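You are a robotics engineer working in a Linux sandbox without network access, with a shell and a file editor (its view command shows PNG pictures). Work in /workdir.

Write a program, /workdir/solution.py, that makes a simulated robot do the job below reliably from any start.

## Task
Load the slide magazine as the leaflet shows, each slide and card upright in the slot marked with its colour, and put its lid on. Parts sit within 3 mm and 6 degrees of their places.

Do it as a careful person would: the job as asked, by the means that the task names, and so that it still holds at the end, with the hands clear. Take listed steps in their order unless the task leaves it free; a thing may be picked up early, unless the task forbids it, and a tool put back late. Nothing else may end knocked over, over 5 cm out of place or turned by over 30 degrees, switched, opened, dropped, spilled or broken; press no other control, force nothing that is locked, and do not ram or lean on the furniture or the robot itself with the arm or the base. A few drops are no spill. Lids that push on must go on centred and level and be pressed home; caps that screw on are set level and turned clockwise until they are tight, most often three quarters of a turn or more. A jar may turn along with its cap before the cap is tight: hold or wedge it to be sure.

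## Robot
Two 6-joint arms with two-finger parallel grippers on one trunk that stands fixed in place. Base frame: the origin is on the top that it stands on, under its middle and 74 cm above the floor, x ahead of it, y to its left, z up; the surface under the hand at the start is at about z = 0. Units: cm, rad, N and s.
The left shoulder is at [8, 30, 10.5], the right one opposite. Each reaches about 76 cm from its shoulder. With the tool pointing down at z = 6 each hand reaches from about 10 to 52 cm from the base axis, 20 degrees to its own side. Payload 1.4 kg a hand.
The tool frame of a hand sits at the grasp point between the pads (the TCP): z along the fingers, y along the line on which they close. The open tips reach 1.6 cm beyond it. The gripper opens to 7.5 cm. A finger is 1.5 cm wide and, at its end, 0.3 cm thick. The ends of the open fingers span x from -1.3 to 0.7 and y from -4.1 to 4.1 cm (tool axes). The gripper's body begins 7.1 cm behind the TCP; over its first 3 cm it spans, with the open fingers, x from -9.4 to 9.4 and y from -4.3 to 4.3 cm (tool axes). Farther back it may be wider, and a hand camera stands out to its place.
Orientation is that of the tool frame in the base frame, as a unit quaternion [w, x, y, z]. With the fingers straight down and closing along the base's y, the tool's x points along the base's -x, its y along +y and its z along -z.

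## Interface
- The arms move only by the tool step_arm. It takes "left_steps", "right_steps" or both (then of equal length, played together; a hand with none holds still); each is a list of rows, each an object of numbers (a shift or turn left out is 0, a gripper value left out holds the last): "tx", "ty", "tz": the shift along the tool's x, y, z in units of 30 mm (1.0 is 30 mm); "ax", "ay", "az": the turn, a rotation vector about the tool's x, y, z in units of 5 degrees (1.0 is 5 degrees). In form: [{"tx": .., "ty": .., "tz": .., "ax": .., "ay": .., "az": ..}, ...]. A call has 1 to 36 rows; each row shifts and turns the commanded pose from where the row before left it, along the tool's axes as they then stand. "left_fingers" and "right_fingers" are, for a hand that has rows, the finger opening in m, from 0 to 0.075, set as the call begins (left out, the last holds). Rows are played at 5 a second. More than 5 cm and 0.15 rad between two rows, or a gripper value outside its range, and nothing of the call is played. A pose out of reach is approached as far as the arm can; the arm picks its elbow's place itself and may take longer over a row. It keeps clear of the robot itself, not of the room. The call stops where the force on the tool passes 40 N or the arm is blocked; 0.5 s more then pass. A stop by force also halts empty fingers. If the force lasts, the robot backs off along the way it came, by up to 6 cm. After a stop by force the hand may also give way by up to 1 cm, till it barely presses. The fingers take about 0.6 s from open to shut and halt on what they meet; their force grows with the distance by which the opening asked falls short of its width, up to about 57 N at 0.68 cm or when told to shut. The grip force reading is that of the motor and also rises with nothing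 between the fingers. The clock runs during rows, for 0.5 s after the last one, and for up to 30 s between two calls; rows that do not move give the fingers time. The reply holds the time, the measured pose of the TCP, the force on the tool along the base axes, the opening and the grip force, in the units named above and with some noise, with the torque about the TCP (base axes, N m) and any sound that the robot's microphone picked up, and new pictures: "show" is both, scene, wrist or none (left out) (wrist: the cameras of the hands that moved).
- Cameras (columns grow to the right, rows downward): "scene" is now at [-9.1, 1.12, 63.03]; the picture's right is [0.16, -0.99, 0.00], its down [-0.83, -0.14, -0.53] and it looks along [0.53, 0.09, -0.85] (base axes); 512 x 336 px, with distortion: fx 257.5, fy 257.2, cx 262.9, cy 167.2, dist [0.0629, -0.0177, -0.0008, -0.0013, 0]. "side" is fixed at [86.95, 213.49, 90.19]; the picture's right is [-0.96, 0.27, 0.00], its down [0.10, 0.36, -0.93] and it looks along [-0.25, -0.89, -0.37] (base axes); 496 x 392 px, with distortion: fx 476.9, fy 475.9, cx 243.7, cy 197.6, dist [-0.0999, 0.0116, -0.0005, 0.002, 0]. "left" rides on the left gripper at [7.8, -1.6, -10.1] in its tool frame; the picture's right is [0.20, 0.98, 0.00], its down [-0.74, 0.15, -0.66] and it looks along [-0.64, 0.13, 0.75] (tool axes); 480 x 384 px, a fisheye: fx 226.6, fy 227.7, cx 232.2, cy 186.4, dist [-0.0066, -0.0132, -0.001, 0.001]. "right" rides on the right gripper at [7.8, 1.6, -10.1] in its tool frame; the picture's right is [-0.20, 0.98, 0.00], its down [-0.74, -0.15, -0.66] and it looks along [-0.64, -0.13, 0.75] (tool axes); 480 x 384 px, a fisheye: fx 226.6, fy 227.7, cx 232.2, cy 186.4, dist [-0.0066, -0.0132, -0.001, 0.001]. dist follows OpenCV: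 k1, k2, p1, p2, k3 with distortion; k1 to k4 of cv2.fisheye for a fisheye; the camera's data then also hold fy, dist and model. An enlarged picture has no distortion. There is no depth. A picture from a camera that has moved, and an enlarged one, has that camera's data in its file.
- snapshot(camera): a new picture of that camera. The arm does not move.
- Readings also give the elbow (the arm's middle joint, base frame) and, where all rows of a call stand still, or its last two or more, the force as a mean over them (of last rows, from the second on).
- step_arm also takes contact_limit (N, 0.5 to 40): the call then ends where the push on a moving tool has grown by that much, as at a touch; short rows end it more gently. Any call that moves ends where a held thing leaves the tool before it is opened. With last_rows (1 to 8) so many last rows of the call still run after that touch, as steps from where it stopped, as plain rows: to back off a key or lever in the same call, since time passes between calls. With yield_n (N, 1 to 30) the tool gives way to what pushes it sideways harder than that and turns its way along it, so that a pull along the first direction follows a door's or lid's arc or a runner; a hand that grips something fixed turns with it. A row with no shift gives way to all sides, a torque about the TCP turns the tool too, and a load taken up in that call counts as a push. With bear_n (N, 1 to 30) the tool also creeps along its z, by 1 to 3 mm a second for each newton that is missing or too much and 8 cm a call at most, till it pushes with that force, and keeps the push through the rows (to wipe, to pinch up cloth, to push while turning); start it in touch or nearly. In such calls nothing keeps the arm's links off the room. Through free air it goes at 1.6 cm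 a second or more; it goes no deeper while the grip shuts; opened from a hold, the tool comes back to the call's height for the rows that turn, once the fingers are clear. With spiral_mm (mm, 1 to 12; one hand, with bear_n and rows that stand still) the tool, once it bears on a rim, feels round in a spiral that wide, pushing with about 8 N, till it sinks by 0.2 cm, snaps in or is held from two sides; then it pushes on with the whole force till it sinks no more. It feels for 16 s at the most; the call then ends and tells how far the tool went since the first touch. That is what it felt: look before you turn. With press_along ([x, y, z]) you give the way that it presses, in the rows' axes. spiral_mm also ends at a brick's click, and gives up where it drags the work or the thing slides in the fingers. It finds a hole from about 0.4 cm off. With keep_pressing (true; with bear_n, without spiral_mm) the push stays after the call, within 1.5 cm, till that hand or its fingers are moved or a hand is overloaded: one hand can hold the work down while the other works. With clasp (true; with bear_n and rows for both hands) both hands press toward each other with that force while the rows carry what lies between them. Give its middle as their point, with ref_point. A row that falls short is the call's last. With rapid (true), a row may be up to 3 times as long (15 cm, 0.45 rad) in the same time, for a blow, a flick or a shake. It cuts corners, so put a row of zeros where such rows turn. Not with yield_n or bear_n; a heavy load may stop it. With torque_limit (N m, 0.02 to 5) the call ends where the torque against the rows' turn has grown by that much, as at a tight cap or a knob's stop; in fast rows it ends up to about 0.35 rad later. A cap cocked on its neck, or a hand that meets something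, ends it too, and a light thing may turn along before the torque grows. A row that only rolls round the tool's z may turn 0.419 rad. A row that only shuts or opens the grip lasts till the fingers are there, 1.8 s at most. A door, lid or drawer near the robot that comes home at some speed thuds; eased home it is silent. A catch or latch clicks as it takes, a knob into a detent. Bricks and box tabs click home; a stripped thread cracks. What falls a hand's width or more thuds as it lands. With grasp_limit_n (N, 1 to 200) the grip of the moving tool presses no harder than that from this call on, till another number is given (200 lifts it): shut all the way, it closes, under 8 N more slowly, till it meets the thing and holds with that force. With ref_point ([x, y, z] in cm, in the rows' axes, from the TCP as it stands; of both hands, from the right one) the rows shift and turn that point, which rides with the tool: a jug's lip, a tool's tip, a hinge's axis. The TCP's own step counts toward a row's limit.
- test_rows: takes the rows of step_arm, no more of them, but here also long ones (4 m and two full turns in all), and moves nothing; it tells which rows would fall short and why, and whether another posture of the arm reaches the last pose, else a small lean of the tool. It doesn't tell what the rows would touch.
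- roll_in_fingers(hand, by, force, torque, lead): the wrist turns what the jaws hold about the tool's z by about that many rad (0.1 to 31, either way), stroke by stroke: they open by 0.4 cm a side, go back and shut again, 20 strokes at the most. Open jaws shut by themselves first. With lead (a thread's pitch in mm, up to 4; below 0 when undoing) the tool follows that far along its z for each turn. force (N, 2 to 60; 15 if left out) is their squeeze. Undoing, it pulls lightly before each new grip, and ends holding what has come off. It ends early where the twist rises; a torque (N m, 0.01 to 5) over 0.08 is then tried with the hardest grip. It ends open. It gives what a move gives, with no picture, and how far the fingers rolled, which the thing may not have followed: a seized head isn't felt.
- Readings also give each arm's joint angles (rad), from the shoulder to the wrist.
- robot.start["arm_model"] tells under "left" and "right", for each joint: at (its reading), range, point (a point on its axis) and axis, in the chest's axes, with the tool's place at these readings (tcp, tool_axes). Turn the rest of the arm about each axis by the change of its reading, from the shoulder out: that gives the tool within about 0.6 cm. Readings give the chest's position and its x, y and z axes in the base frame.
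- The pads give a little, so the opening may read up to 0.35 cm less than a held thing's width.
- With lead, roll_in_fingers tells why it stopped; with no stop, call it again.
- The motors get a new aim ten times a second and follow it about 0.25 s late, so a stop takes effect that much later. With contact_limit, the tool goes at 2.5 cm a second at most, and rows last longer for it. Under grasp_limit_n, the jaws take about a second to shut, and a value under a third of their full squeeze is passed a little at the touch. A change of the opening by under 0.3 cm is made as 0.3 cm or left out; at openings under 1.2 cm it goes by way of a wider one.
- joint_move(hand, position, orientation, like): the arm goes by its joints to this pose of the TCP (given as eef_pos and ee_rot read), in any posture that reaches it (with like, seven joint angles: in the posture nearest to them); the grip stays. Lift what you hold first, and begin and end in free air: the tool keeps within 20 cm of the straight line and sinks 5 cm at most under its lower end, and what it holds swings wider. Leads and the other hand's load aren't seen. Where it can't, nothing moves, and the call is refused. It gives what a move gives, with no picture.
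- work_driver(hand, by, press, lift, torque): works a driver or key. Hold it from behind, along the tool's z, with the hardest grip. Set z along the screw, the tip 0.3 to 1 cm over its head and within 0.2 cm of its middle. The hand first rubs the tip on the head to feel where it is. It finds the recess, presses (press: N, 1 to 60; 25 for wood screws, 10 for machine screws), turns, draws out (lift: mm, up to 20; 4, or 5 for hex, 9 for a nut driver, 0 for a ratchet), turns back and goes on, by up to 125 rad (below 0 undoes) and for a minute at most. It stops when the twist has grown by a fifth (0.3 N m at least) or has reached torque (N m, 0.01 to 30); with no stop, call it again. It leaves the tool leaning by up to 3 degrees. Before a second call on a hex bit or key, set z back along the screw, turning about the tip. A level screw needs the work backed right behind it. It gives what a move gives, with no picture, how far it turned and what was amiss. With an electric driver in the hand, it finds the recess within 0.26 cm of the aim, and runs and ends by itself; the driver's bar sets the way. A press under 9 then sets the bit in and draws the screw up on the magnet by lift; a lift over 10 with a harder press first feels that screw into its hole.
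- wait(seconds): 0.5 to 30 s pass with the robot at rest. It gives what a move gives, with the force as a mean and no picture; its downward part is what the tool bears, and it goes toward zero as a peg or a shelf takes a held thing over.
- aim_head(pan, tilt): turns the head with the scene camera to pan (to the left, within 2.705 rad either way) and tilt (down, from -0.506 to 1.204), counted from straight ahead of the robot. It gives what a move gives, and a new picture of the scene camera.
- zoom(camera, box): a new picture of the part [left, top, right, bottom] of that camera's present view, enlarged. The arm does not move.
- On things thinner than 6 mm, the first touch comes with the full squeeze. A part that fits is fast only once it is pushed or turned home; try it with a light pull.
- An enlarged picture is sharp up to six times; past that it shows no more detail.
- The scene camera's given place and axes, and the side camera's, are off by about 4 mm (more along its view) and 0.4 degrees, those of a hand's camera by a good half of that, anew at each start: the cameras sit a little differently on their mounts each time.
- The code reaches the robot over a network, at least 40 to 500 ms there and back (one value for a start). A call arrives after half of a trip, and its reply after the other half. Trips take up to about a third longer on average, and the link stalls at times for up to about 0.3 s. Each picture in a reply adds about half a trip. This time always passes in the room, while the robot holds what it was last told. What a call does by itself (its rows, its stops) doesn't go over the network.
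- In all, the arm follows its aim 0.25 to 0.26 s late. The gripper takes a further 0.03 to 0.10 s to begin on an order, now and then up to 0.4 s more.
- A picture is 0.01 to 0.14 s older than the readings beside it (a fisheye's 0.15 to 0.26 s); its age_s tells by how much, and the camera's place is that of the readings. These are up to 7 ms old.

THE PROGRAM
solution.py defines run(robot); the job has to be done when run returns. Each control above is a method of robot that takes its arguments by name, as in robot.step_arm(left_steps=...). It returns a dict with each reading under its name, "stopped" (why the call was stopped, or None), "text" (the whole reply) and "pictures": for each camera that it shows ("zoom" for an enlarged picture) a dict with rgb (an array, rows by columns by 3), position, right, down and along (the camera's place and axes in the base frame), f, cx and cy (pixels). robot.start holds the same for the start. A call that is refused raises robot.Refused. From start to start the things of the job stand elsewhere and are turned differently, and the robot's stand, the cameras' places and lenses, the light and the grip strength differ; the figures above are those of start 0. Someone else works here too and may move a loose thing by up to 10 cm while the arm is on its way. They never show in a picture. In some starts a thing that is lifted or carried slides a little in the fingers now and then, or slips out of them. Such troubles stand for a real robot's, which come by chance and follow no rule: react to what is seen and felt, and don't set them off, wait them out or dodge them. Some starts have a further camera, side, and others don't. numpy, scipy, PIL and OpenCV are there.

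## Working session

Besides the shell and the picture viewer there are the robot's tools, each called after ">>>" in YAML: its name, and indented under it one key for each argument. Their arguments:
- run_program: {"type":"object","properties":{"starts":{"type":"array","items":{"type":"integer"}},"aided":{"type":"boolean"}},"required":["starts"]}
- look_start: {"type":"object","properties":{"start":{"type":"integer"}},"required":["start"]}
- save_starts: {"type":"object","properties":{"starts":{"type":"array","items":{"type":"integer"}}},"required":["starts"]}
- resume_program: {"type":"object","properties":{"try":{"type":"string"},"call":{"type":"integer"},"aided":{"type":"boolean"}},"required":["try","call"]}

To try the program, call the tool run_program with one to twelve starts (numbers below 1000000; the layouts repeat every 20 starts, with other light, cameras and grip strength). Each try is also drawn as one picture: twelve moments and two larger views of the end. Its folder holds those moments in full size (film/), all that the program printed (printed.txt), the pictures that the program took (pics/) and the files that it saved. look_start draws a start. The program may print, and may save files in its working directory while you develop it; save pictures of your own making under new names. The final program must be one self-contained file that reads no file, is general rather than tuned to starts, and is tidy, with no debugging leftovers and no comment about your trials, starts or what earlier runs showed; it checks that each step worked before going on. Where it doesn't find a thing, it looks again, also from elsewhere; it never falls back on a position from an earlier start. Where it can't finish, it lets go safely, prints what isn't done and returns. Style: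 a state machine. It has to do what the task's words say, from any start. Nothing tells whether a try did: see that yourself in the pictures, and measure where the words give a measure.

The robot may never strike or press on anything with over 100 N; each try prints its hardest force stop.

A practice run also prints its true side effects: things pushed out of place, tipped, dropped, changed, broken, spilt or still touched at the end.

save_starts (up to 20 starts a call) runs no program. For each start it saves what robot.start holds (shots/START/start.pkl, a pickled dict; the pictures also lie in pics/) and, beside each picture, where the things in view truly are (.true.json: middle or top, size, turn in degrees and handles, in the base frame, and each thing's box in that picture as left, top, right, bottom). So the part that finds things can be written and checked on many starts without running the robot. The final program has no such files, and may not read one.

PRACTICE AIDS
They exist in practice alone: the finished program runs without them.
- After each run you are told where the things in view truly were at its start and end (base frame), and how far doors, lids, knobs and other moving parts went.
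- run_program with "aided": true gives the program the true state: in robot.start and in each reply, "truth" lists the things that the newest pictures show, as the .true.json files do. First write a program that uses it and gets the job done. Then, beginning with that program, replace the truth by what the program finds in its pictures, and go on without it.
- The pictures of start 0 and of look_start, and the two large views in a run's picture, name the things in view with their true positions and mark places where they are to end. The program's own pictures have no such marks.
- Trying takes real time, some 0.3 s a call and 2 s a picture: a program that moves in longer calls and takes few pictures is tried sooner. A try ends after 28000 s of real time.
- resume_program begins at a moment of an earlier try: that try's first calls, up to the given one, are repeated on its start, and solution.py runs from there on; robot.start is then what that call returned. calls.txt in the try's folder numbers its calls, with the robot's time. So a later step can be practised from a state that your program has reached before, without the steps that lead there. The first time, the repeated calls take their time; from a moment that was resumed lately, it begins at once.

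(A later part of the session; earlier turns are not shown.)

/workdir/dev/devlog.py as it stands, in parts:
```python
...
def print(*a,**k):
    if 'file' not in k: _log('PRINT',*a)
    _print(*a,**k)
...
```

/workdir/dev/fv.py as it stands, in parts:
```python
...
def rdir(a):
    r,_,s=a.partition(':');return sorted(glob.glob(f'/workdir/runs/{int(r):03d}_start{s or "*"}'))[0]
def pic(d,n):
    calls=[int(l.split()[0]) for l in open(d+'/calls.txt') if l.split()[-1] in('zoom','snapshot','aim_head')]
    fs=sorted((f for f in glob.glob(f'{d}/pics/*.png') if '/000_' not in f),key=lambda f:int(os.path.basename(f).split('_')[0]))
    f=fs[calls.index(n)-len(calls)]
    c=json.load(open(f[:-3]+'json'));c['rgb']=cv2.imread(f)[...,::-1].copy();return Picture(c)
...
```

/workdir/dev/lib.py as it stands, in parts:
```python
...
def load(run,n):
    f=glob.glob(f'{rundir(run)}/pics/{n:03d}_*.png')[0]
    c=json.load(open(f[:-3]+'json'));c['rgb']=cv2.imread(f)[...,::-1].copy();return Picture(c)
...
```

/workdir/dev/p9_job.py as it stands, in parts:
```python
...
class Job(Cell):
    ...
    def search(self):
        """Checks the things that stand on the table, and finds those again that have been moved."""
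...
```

```bash
cd /workdir/dev; cat lib.py fv.py sm.py same.py; cat mock.py; ls ../runs | tail -30
```

```text
import os,glob,json,pickle,sys
D0=os.path.dirname(os.path.abspath(__file__)) if '__file__' in globals() else '/workdir/dev'
for _f in sorted(glob.glob('/workdir/dev/p[0-9]*.py')): exec(compile(open(_f).read(),_f,'exec'))
from mont import mont
from truth import truth,start
def rundir(run): return glob.glob(f'/workdir/runs/{run:03d}_*')[0]
def load(run,n):
    f=glob.glob(f'{rundir(run)}/pics/{n:03d}_*.png')[0]
    c=json.load(open(f[:-3]+'json'));c['rgb']=cv2.imread(f)[...,::-1].copy();return Picture(c)
def draw(F,T,s=2,im=None,col=(0,255,0)):
    if im is None: im=cv2.resize(F.picture.rgb[...,::-1],None,fx=s,fy=s,interpolation=cv2.INTER_CUBIC)
    e,span,n=F.pieces(T);uv=F.picture.pixels(apply(T,e[:,:3]))
    for a,b in zip(uv-span*.7,uv+span*.7):
        cv2.line(im,tuple(np.round(((a+.5)*s-.5)*16).astype(int).tolist()),tuple(np.round(((b+.5)*s-.5)*16).astype(int).tolist()),col,1,cv2.LINE_AA,4)
    return im
MARKS='brown grey pink green purple orange card black teal red white blue yellow card'.split()
def vec(T): return np.round(np.r_[T[:3,3],np.degrees(turn_of(T[:3,:3]))],2)
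np.set_printoptions(suppress=True,linewidth=170)
"""fv.py run[:start] cols scale fit numbers -> v/a.png"""
from lib import *
def rdir(a):
    r,_,s=a.partition(':');return sorted(glob.glob(f'/workdir/runs/{int(r):03d}_start{s or "*"}'))[0]
def pic(d,n):
    calls=[int(l.split()[0]) for l in open(d+'/calls.txt') if l.split()[-1] in('zoom','snapshot','aim_head')]
    fs=sorted((f for f in glob.glob(f'{d}/pics/*.png') if '/000_' not in f),key=lambda f:int(os.path.basename(f).split('_')[0]))
    f=fs[calls.index(n)-len(calls)]
    c=json.load(open(f[:-3]+'json'));c['rgb']=cv2.imread(f)[...,::-1].copy();return Picture(c)
def shape_of(n): return {'magazine':magazine_shape,'rack':rack_shape,'lid':lid_shape}.get(n,lambda:slide_shape(n))()
def fit(d,k):
    z=dict(np.load(f'{d}/fits/{k:04d}.npz'));z['name']=str(z['name']);z['pic']=pic(d,int(z['n']))
    hide=[Box(h[:16].reshape(4,4),h[16:]) for h in z['hide']];shape=shape_of(z['name']);kids=list(zip(z.get('kids',[]),z.get('kidT',[])))
    if z['name']=='rack' and 'kids' not in z:
        from reach import SEAT
        rk='A' if (z['eye']@z['T'])[0,3]>40 else 'B';keep=[]
        for b in hide:
            L=inv(z['T'])@b.T
            if abs(b.half[1]-.13)<.01 and abs(abs(L[1,3])-3.3)<.5 and abs(L[0,3])<14:
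                if b.half[0]>2: kids+=[(n.rstrip('AB'),shift(x,3.3 if u else -3.3,4.5 if u else 3.3)) for n,(r,x,u) in SEAT.items() if r==rk and abs(x-L[0,3])<1 and u==(L[1,3]>0)]
            else: keep.append(b)
        hide=keep
    if kids: shape=loaded(shape,[(str(n),T) for n,T in kids])
    z['F']=Fitter(z['pic'],shape,z['T'],hide);return z
if __name__=='__main__':
    d=rdir(sys.argv[1]);ims=[];s=float(sys.argv[3])
    for a in sys.argv[4:]:
        z=fit(d,int(a.rstrip('r')));im=cv2.resize(z['pic'].rgb[...,::-1],None,fx=s,fy=s,interpolation=cv2.INTER_CUBIC if s>1 else cv2.INTER_AREA)
        if os.environ.get('REFIT'): m=z['F'].find(z['S']);z['fit'],z['score']=m.T,m.score
        if a[-1]!='r': draw(z['F'],z['T'],s,im,(0,0,255));draw(z['F'],z['fit'],s,im)
        ims.append(cv2.putText(im,f"{a} {z['name']} {z['score']:.2f}",(3,16),0,.5,(255,0,255),2))
    mont(ims,int(sys.argv[2]),'/workdir/v/a.png')
"""sm.py run: summary of each start's log"""
import sys,glob,re
for d in sorted(glob.glob(f'/workdir/runs/{int(sys.argv[1]):03d}_start{sys.argv[2] if len(sys.argv)>2 else "*"}')):
    L=open(d+'/log.txt').read().split('\n');out=[];prev=None;state='';cur=''
    for l in L:
        m=re.match(r'\[(\d+) (\d+)s\] (.*)',l)
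        if not m: 
            if l.strip(): out.append(l[:100])
            continue
        n,t=int(m[1]),m[3]
        w=t.split()[0]
        if w.isupper() and w not in('PRINT','STOPPED','SOUND','REFUSED','END'): state=w
        if w=='APPROACH': out.append(f"|{n}:{t.split()[1][0]}-{t.split()[2][:3]}")
        elif w=='INSERT': out.append('i')
        elif w in('SET_DOWN','TAP','RECOVER'): out.append(w.lower())
        elif w in('PRINT','STOPPED','SOUND','REFUSED','END'): out.append(f'<{n} {t[:90]}>')
        elif w=='CHOOSE' and 'DONE' in t:
            v=[float(x) for x in re.search(r'off=\[(.*?)\]',t)[1].split()]
            if abs(v[2])>.2 or abs(v[1])>.2: out.append(f'(END {v})')
        f=re.match(r'\s+#(\d+) (W| ) (\w+)\s+s=(\S+) c=(\S+) n=\S+ d=\[(.*?)\]',t)
        if f:
            s,c,dv=float(f[4]),float(f[5]),[float(x) for x in f[6].split()]
            if f[2]=='W':
                if s+c>prev[0]+prev[1]+.08: out.append(f'{{{state[:3].lower()} #{f[1]} {f[3][:3]} {prev[0]:.2f}>{s:.2f} {[round(x,1) for x in dv]}}}')
                elif s<.45: out.append(f'{{{state[:3].lower()} #{f[1]} {f[3][:3]} low {s}}}')
            elif s<.35: out.append(f'{{#{f[1]} {f[3][:3]} {s}}}')
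            prev=(s,c)
    print(d.split('/')[-1],' '.join(out))
"""same.py run:start k1 k2 ...: pictures of a held part, warped to one view"""
from fv import *
d=rdir(sys.argv[1]);ims=[];c=None
for k in sys.argv[2:]:
    z=fit(d,int(k));P=z['pic']
    eye=load_eye=None
    # camera frame of this picture relative to the un-zoomed hand camera is kept in P.T vs eye
    if c is None: c=z['T'][:3,3]/z['T'][2,3]
    g=grid(c[1]+np.linspace(-.3,.3,600),c[0]+np.linspace(-.12,.12,240),[1.])[:,[1,0,2]]
    ims.append(cv2.putText((P.sample(P.pixels(g),.3).reshape(600,240,3)[...,::-1]*255).astype(np.uint8).copy(),k,(3,16),0,.5,(255,0,255),2))
    for y in range(0,600,50): ims[-1][y,::4]=(255,255,0)
mont(ims,8,'/workdir/v/a.png')
import sys,os
from lib import *
import reach
from mock0 import Mock
def prepare(n,G):
    """perfect perception"""
    racks,sl,mag,lid=reach.layout(n)
    def see(self,viewer,picture,thing,least,doubt=None): return True
    G['Cell'].see=see
    G['Arm'].find_fingers=lambda s:None
    def survey(c):
        S=np.eye(6)*1e-6;B=c.belief;g=lambda k:G[k]
        for a in c.arms: c.park(a)
        P=c.overview=c.head.wide;sh=g('leaflet_shape')()
        ms=[Fitter(P,sh,inv(P.T)@T).find(spread_of([1.5,1.5,.4],[.4,.4,6]),1,1000) for T in sweep(P,P.T,sh,3,0)]
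        c.leaflet=g('Thing')(B,'leaflet',sh,levelled(P.T@max(ms,key=lambda m:m.score+m.colour).T),S)
        c.magazine=g('Thing')(B,'magazine',g('magazine_shape')(),mag,S);c.lid=g('Lid')(B,'lid',g('lid_shape')(),lid,S)
        R={k:g('Thing')(B,'rack',g('rack_shape')(),T,S) for k,T in racks.items()}
        s=[g('Slide')(B,k,inv(racks[reach.SEAT[m][0]])@sl[m],S,R[reach.SEAT[m][0]]) for k,m in enumerate(reach.RORDER)]
        c.things=[c.magazine,c.lid,*R.values(),*s];c.parts=s+[c.lid];return c.choose
    G['Job'].survey=survey
    G['Arm'].push=lambda *a:None
if __name__=='__main__':
    n=int(sys.argv[1]);G={'__name__':'sol'};exec(compile(open('../solution.py').read(),'solution.py','exec'),G);prepare(n,G)
    os.makedirs('/tmp/mock',exist_ok=True);os.chdir('/tmp/mock');open('log.txt','w')
    class M(Mock):
        def step_arm(s,**k):
            for h in s.C:
                if h+'_fingers' in k: s.o[h]=k[h+'_fingers']*100 or G['_D']['job'].plan.grip.width-.07
            return super().step_arm(**k)
    G['run'](M(n))
006_start8
007_start8
008_start8
009_start8
010_start8
011_start8
012_start13
012_start17
012_start2
012_start4
012_start9
013_start8
014_start8
015_start2
015_start8
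016_start8
017_start13
017_start4
017_start8
018_start13
018_start4
018_start8
019_start13
020_start2
020_start8
021_start13
021_start17
021_start2
021_start4
021_start9
```

```bash
cd /workdir/dev; python3 sm.py 21 9 | cut -c1-1800; grep -n "grey" ../runs/021_start9/log.txt | head -30 | cut -c1-170; python3 fv.py 21:9 4 0.8 29r 31r 35r 37r 30 32 36 38
```

```text
021_start9 |24:r-bro i {ins #28 bro low 0.33} |47:r-gre {gra #33 rac low 0.43} {car #38 gre 0.59>0.74 [-1.0, 0.0, -0.1, 0.1, -2.6, 0.1]} i {ins #46 gre 0.63>0.74 [-0.2, 0.0, -0.0, 0.1, 0.7, 0.0]} i {ins #54 gre 0.43>0.68 [-0.3, 0.0, 0.1, 0.1, 0.9, 0.0]} {#57 gre 0.33} {ali #58 gre 0.33>0.59 [-0.3, -0.0, 0.3, 0.0, 1.2, -0.0]} i {ins #62 gre 0.50>0.69 [-0.2, 0.0, -0.3, 0.0, 0.8, -0.0]} {ali #66 gre 0.38>0.57 [-0.5, -0.0, 0.3, 0.0, 1.9, -0.0]} i {ins #70 gre 0.67>0.70 [-0.1, 0.0, -0.2, 0.0, 0.6, 0.0]} <99 PRINT Trouble: the grey slide doesn't go in> recover {#81 gre 0.2} {car #82 gre 0.20>0.52 [-0.2, 0.0, -0.3, -0.0, 0.7, -0.0]} {#85 gre 0.34} {ali #86 gre 0.34>0.61 [-0.3, 0.0, -0.2, -0.0, 1.3, 0.0]} i {#89 gre 0.28} {ins #90 gre 0.28>0.55 [-0.3, 0.0, 0.7, -0.0, 1.2, -0.0]} {#93 gre 0.24} {ali #94 gre 0.24>0.40 [-0.4, 0.0, -0.1, -0.0, 1.5, -0.0]} i {ins #98 gre 0.44>0.51 [-0.2, -0.0, 0.3, 0.0, 0.6, 0.0]} {#101 gre 0.32} {ali #102 gre 0.32>0.53 [-0.1, -0.0, 0.2, 0.0, 0.3, 0.0]} i i {#113 gre 0.33} {ins #114 gre 0.33>0.49 [0.1, 0.0, -0.1, -0.0, -0.2, -0.0]} <151 PRINT Trouble: the grey slide doesn't go in> recover {car #126 gre 0.37>0.45 [-0.1, 0.0, 0.2, -0.0, 0.3, 0.0]} {ali #130 gre low 0.37} i {#133 gre 0.28} {ins #134 gre 0.28>0.47 [-0.5, -0.0, 1.1, 0.0, 2.4, -0.0]} i {ins #142 gre 0.40>0.45 [0.6, -0.0, -1.0, 0.0, -2.3, -0.0]} {ali #146 gre 0.36>0.48 [-0.2, -0.0, 0.3, 0.0, 0.7, -0.0]} i {ins #150 gre 0.37>0.46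 [0.2, 0.0, -0.4, -0.0, -1.0, -0.0]} {ali #154 gre low 0.43} i {ins #158 gre 0.41>0.49 [0.0, -0.0, -0.1, 0.0, -0.2, 0.0]} <207 PRINT Trouble: the grey slide doesn't go in> recover {#169 gre 0.29} {car #170 gre 0.29>0.49 [-0.1, 0.0, 0.2, -0.0, 0.5, 0.0]} {ali #174 gre 0.42>0.38 [-0.1, 0.0, 0.3, -0.0, 0.6, -0.0]} i {#177 gre 0.22} {ins #178 gre 0.22>0.41 [-0.1, 0.0, 0
51:[47 88s] APPROACH right grey op=0.85 grip=[   0.49   -0.      3.09   -0.   -165.     -0.  ] cost=1.50 q=[0.86 0.41 1.59 1.18 1.31 1.41]
55:[49 98s]   #31   grey     s=0.85 c=-0.36 n=21 d=[ 0.02 -0.01 -0.   -0.19  0.05  0.01] sd=[0.25 0.07 0.05] x2=0
56:[50 102s] GRASP right grey op=2.35
59:[51 102s]   #34   grey     s=0.58 c=-0.34 n=21 d=[-0.01 -0.01 -0.   -0.02  0.01  0.09] sd=[0.06 0.04 0.05] x2=0
62:[56 112s]   #35   grey     s=0.71 c=-0.12 n=13 d=[ 0.07  0.03 -0.01  0.25  0.09 -0.06] sd=[0.11 0.04 0.11] x2=1
63:[56 112s]   #36 W grey     s=0.76 c=-0.12 n=12 d=[ 0.08  0.02 -0.11  0.3   0.14 -0.02] sd=[0.51 0.04 0.42] x2=1
64:[56 112s] CARRY right grey op=0.2 off=[  25.23   10.24    6.33   -0.05    1.13 -158.3 ]
66:[58 120s]   #37   grey     s=0.59 c=-0.09 n=12 d=[ 0.01  0.02 -0.01  0.11  0.07 -0.06] sd=[0.04 0.03 0.1 ] x2=1
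67:[58 120s]   #38 W grey     s=0.74 c=-0.10 n=14 d=[-1.02  0.01 -0.1   0.11 -2.56  0.06] sd=[0.5  0.03 0.41] x2=8
70:[59 120s] ALIGN right grey op=0.2 off=[-0.55  0.58  6.56  0.04 -2.7   0.63]
71:[61 125s]   #41   grey     s=0.76 c=-0.10 n=14 d=[ 0.05  0.01  0.02  0.11 -0.05  0.04] sd=[0.04 0.03 0.3 ] x2=2
72:[61 125s]   #42 W grey     s=0.76 c=-0.10 n=14 d=[ 0.05  0.01  0.03  0.1  -0.09  0.03] sd=[0.5  0.03 0.5 ] x2=0
76:[63 128s] INSERT right grey op=0.2 off=[-0.09 -0.12  2.54 -1.19 -0.62 -0.3 ]
79:[66 133s]   #45   grey     s=0.63 c=-0.42 n=14 d=[-0.03  0.01  0.    0.1  -0.08  0.01] sd=[0.03 0.03 0.23] x2=1
80:[66 133s]   #46 W grey     s=0.74 c=-0.10 n=12 d=[-0.18  0.01 -0.01  0.11  0.71  0.03] sd=[0.5  0.03 0.46] x2=0
83:[68 136s] ALIGN right grey op=0.2 off=[-0.25 -0.01  3.32 -0.32  0.25 -0.3 ]
84:[70 138s]   #49   grey     s=0.65 c=-0.10 n=14 d=[-0.08  0.01 -0.09  0.    0.27 -0.01] sd=[0.04 0.03 0.27] x2=4
85:[70 138s]   #50 W grey     s=0.66 c=-0.10 n=14 d=[-0.08  0.01 -0.09  0.07  0.29  0.01] sd=[0.5  0.03 0.48] x2=0
92:[75 146s] INSERT right grey op=0.2 off=[ 0.01 -0.08  2.6  -1.12 -0.56  1.06]
95:[78 150s]   #53   grey     s=0.43 c=-0.55 n=14 d=[ 0.   -0.    0.03  0.08 -0.    0.02] sd=[0.03 0.03 0.22] x2=0
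96:[78 150s]   #54 W grey     s=0.68 c=-0.10 n=13 d=[-0.31  0.    0.08  0.06  0.92  0.01] sd=[0.5  0.03 0.46] x2=1
99:[80 154s] ALIGN right grey op=0.2 off=[-0.22 -0.08  3.41 -0.15  0.55  1.23]
100:[82 156s]   #57   grey     s=0.33 c=-0.58 n=15 d=[-0.   -0.01  0.21  0.06  0.01  0.01] sd=[0.04 0.03 0.28] x2=1
101:[82 156s]   #58 W grey     s=0.59 c=-0.10 n=16 d=[-0.28 -0.01  0.28  0.03  1.22 -0.01] sd=[0.5  0.03 0.49] x2=1
105:[84 159s] INSERT right grey op=0.2 off=[ 0.02 -0.11  2.45 -0.47  0.56  0.71]
107:[86 161s]   #61   grey     s=0.50 c=-0.56 n=17 d=[-0.    0.02 -0.14  0.   -0.02  0.02] sd=[0.04 0.03 0.26] x2=1
108:[86 161s]   #62 W grey     s=0.69 c=-0.10 n=16 d=[-0.21  0.01 -0.26  0.03  0.75 -0.01] sd=[0.5  0.03 0.48] x2=1
111:[88 165s] ALIGN right grey op=0.2 off=[-0.18 -0.02  3.45 -0.19  1.43  0.69]
112:[90 167s]   #65   grey     s=0.38 c=-0.58 n=16 d=[ 0.01  0.   -0.01  0.02 -0.06 -0.02] sd=[0.04 0.03 0.27] x2=0
113:[90 167s]   #66 W grey     s=0.57 c=-0.10 n=17 d=[-0.45 -0.    0.27  0.03  1.87 -0.01] sd=[0.5  0.03 0.48] x2=1
```

View /workdir/v/a.png

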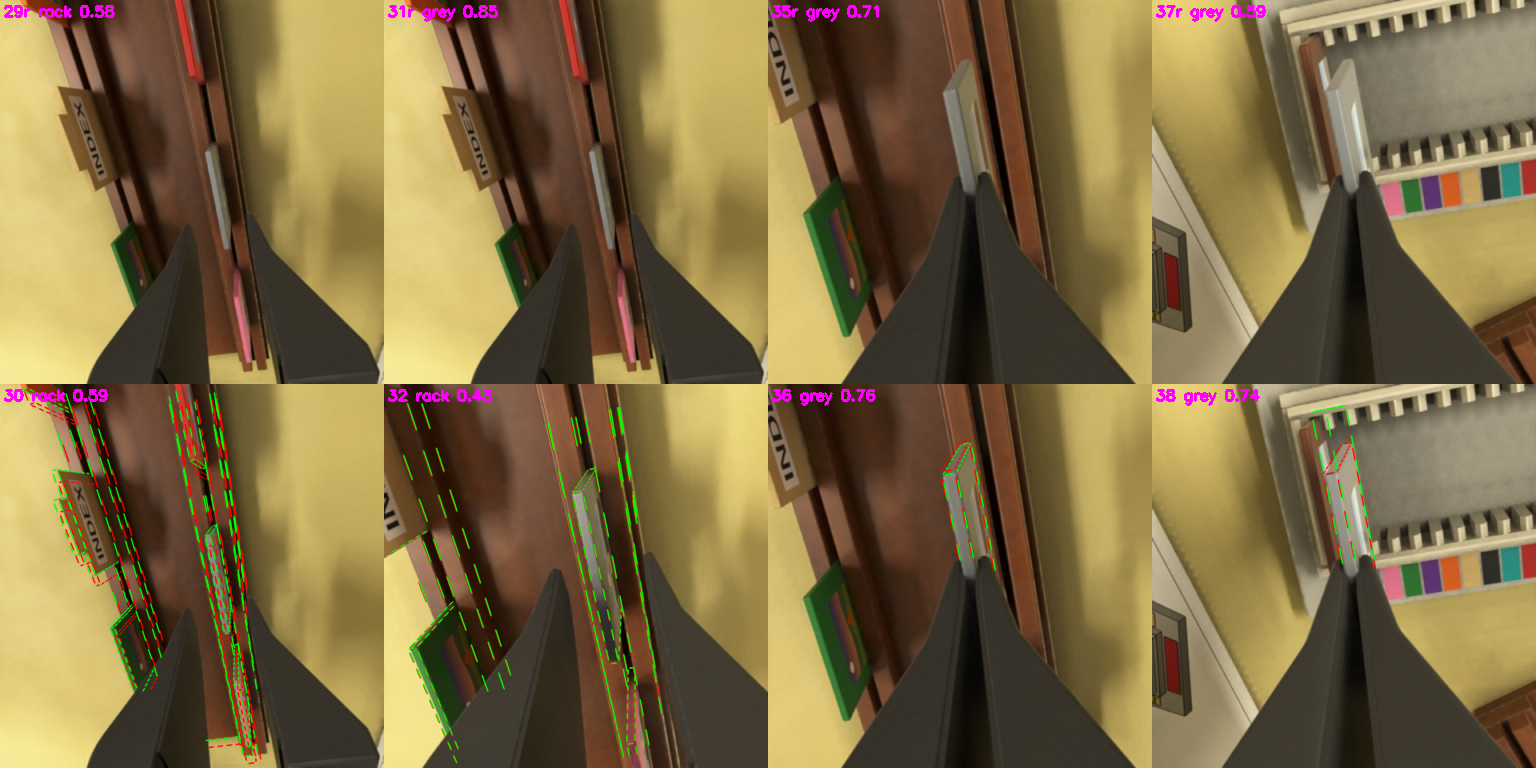

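```bash
cd /workdir/dev; cat > sharp.py <<'E'
from fv import *
def sig(P):
    g=P.rgb.astype(np.float32).mean(2)/255
    def m(s):
        b=cv2.GaussianBlur(g,(0,0),s);gy,gx=np.gradient(b);return np.hypot(gx,gy)
    a,b=m(.7),m(2.5)
    top=(b>np.percentile(b,97))
    r=np.median((cv2.dilate(a,np.ones((5,5)))/cv2.dilate(b,np.ones((5,5))))[top])
    return r,np.sqrt(max((2.5**2-r*r*.49)/(r*r-1),0)),np.median(g),np.median(a)*255
for r in ('20:8','21:2','21:17','21:4','21:9','21:13','20:2'):
    d=rdir(r);res={}
    fs=sorted(glob.glob(d+'/fits/*.npz'))
    L=open(d+'/log.txt').read().split('\n');hand={};h='?'
    import re
    for l in L:
        m=re.search(r'\] [A-Z]+ (left|right)',l)
        if m: h=m[1]
        m=re.search(r'#(\d+) ',l)
        if m: hand[int(m[1])]=h
    for f in fs[::7]:
        k=int(f[-8:-4]);z=np.load(f);P=pic(d,int(z['n']))
        if P.width!=480 and P.height!=384 : kind='o'
        res.setdefault((hand[k],str(z['name']) if str(z['name']) in('rack','magazine') else 'part'),[]).append((*sig(P),P.f[0],float(z['score'])))
    for k,v in sorted(res.items()): v=np.array(v);print(r,k,len(v),np.median(v,0).round(2),v[:,1].std().round(2),v[:,5].min().round(2))
E
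python3 sharp.py; ls ../runs/021_start13/pics | head -12
```

```text
20:8 ('left', 'magazine') 9 [  3.13   0.41   0.51   1.16 407.3    0.77] 0.03 0.71
20:8 ('left', 'part') 24 [  3.1    0.42   0.49   0.95 667.3    0.76] 0.06 0.53
20:8 ('left', 'rack') 2 [  3.13   0.41   0.45   1.02 416.75   0.67] 0.02 0.63
21:2 ('left', 'magazine') 18 [  2.6    0.72   0.52   1.14 480.45   0.85] 0.04 0.75
21:2 ('left', 'part') 26 [  2.55   0.74   0.38   0.86 675.55   0.74] 0.04 0.38
21:2 ('left', 'rack') 8 [  2.58   0.73   0.41   0.72 451.7    0.55] 0.04 0.49
21:17 ('right', 'magazine') 20 [  2.8    0.6    0.44   1.43 500.15   0.84] 0.09 0.65
21:17 ('right', 'part') 39 [  2.73   0.63   0.35   1.3  678.9    0.72] 0.08 0.3
21:17 ('right', 'rack') 8 [  2.87   0.55   0.32   1.13 502.05   0.63] 0.06 0.53
21:4 ('right', 'magazine') 18 [  3.2    0.37   0.46   1.15 422.3    0.83] 0.04 0.7
21:4 ('right', 'part') 26 [  3.2    0.37   0.36   0.96 644.3    0.81] 0.06 0.61
21:4 ('right', 'rack') 8 [  3.13   0.4    0.35   0.91 422.15   0.65] 0.05 0.37
21:9 ('right', 'magazine') 47 [  2.31   0.92   0.58   1.12 460.     0.75] 0.09 0.36
21:9 ('right', 'part') 50 [  2.33   0.9    0.52   0.99 632.8    0.59] 0.05 0.19
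21:9 ('right', 'rack') 18 [  2.37   0.87   0.47   0.8  500.45   0.61] 0.15 0.34
21:13 ('left', 'magazine') 4 [  2.59   0.72   0.49   1.46 453.3    0.82] 0.02 0.78
21:13 ('left', 'part') 6 [  2.69   0.66   0.39   1.27 662.65   0.86] 0.04 0.63
21:13 ('left', 'rack') 2 [  2.67   0.67   0.49   0.98 526.3    0.55] 0.01 0.52
21:13 ('right', 'magazine') 14 [  2.12   1.08   0.58   1.25 489.2    0.82] 0.24 0.74
21:13 ('right', 'part') 18 [  2.13   1.07   0.54   0.87 655.45   0.65] 0.24 0.35
21:13 ('right', 'rack') 22 [  3.14   0.4    0.58   1.05 889.8    0.77] 0.36 0.27
20:2 ('left', 'magazine') 6 [   2.89    0.54    0.62    1.43 1037.8     0.85] 0.07 0.74
20:2 ('left', 'part') 6 [  2.72   0.64   0.56   0.93 986.15   0.7 ] 0.09 0.56
20:2 ('left', 'rack') 10 [  2.99   0.49   0.68   1.21 776.6    0.64] 0.07 0.49
000_left.json
000_left.png
000_right.json
000_right.png
000_scene.json
000_scene.png
000_side.json
000_side.png
002_left.json
002_left.png
004_right.json
004_right.png
```

```bash
cd /workdir/dev; python3 sm.py 21 13 | cut -c1-1500; grep -n " rack .*s=0.[23]" ../runs/021_start13/log.txt | head -8 | cut -c1-150; ks=$(grep " rack .*s=0.[23]" ../runs/021_start13/log.txt | head -4 | sed 's/.*#\([0-9]*\) .*/\1/' | sed -n '1p;3p'); set -- $ks; python3 fv.py 21:13 2 1.2 ${1}r $1 ${2}r $2
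```

```text
021_start13 |23:r-bro |25:r-bro {app #9 rac low 0.33} <27 PRINT Trouble: the brown slide isn't where it was> recover |33:r-bro {gra #22 rac low 0.44} {gra #25 bro 0.54>0.63 [0.0, -0.0, -0.2, -0.0, 0.5, 0.1]} i |58:r-gre i {ins #65 gre 0.68>0.84 [-0.0, 0.0, -0.1, -0.2, -0.2, 0.1]} |82:r-pin i {ins #89 pin 0.76>0.87 [-0.0, 0.0, -0.1, -0.1, -0.4, 0.2]} |107:r-gre i {ins #113 gre 0.62>0.82 [0.0, -0.0, -0.1, 0.2, -0.4, -0.2]} |130:r-pur {gra #121 pur 0.60>0.71 [0.2, 0.0, -0.2, -0.1, -1.3, -0.1]} {car #123 pur 0.47>0.75 [-0.0, 0.0, -0.3, -0.1, -0.6, -0.0]} i {ins #137 pur 0.65>0.79 [0.0, 0.0, -0.2, -0.6, 0.1, 0.0]} |158:l-ora |160:l-ora i {ins #168 ora 0.71>0.91 [0.0, 0.0, -0.2, -0.2, -0.3, 0.0]} (END [-0.0, 0.0, -0.23, -0.14, -0.26, 0.02]) |184:r-car {app #170 rac low 0.4} {gra #176 car 0.63>0.70 [0.1, 0.0, -0.1, 0.0, -1.6, 0.0]} {car #178 car 0.44>0.77 [0.0, 0.0, -0.2, -0.1, -0.5, -0.1]} i |208:l-bla i i {#223 bla 0.33} {ins #224 bla 0.33>0.51 [-0.0, 0.0, -0.1, -0.1, 2.1, -0.1]} |241:r-tea {#225 rac 0.3} {app #226 rac low 0.32} <243 PRINT Trouble: the teal slide isn't where it was> recover |248:r-tea {#235 rac 0.33} {app #236 rac low 0.29} <250 PRINT Trouble: the teal slide isn't where it was> recover |255:r-tea {#245 rac 0.31} {app #246 rac low 0.28} <257 PRINT Trouble: the teal slide isn't where it was> recover |262:r-tea {app #256 rac low 0.34} {gra #259 rac low 0.36} i {ins #278 tea 0.66>0.82 [-0.1, -0.0, -0.2, 0.4, -0.2, 0.0]} |289:l-red {gra #283 rac 0.42>0.50 [0.2, -0.0, -
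21:[27 50s]   #8   rack     s=0.35 c=0.80 n=206 d=[-0.17  0.11  0.08  0.19 -0.19 -0.36] sd=[0.1  0.16 0.06] x2=6
22:[27 50s]   #9 W rack     s=0.33 c=0.80 n=206 d=[-0.21  0.13  0.03  0.19 -0.13 -0.42] sd=[1.2  1.21 0.06] x2=1
378:[243 456s]   #225   rack     s=0.30 c=0.82 n=128 d=[ 0.55  0.23  0.01 -0.01 -0.31  0.14] sd=[0.2  0.23 0.06] x2=11
379:[243 456s]   #226 W rack     s=0.32 c=0.82 n=131 d=[ 0.5   0.34 -0.02  0.14 -0.    0.62] sd=[1.22 1.22 0.06] x2=1
395:[250 473s]   #235   rack     s=0.33 c=0.81 n=127 d=[ 0.56  0.2   0.01 -0.03 -0.52 -0.19] sd=[0.16 0.2  0.06] x2=17
396:[250 473s]   #236 W rack     s=0.29 c=0.79 n=127 d=[ 0.62  0.24 -0.01 -0.03 -0.1  -0.05] sd=[1.21 1.22 0.06] x2=1
412:[257 490s]   #245   rack     s=0.31 c=0.84 n=127 d=[ 0.36  0.26  0.04 -0.03 -0.29  0.04] sd=[0.16 0.2  0.06] x2=8
413:[257 490s]   #246 W rack     s=0.28 c=0.80 n=125 d=[ 0.63  0.27 -0.01 -0.   -0.08 -0.09] sd=[1.21 1.22 0.06] x2=1
```

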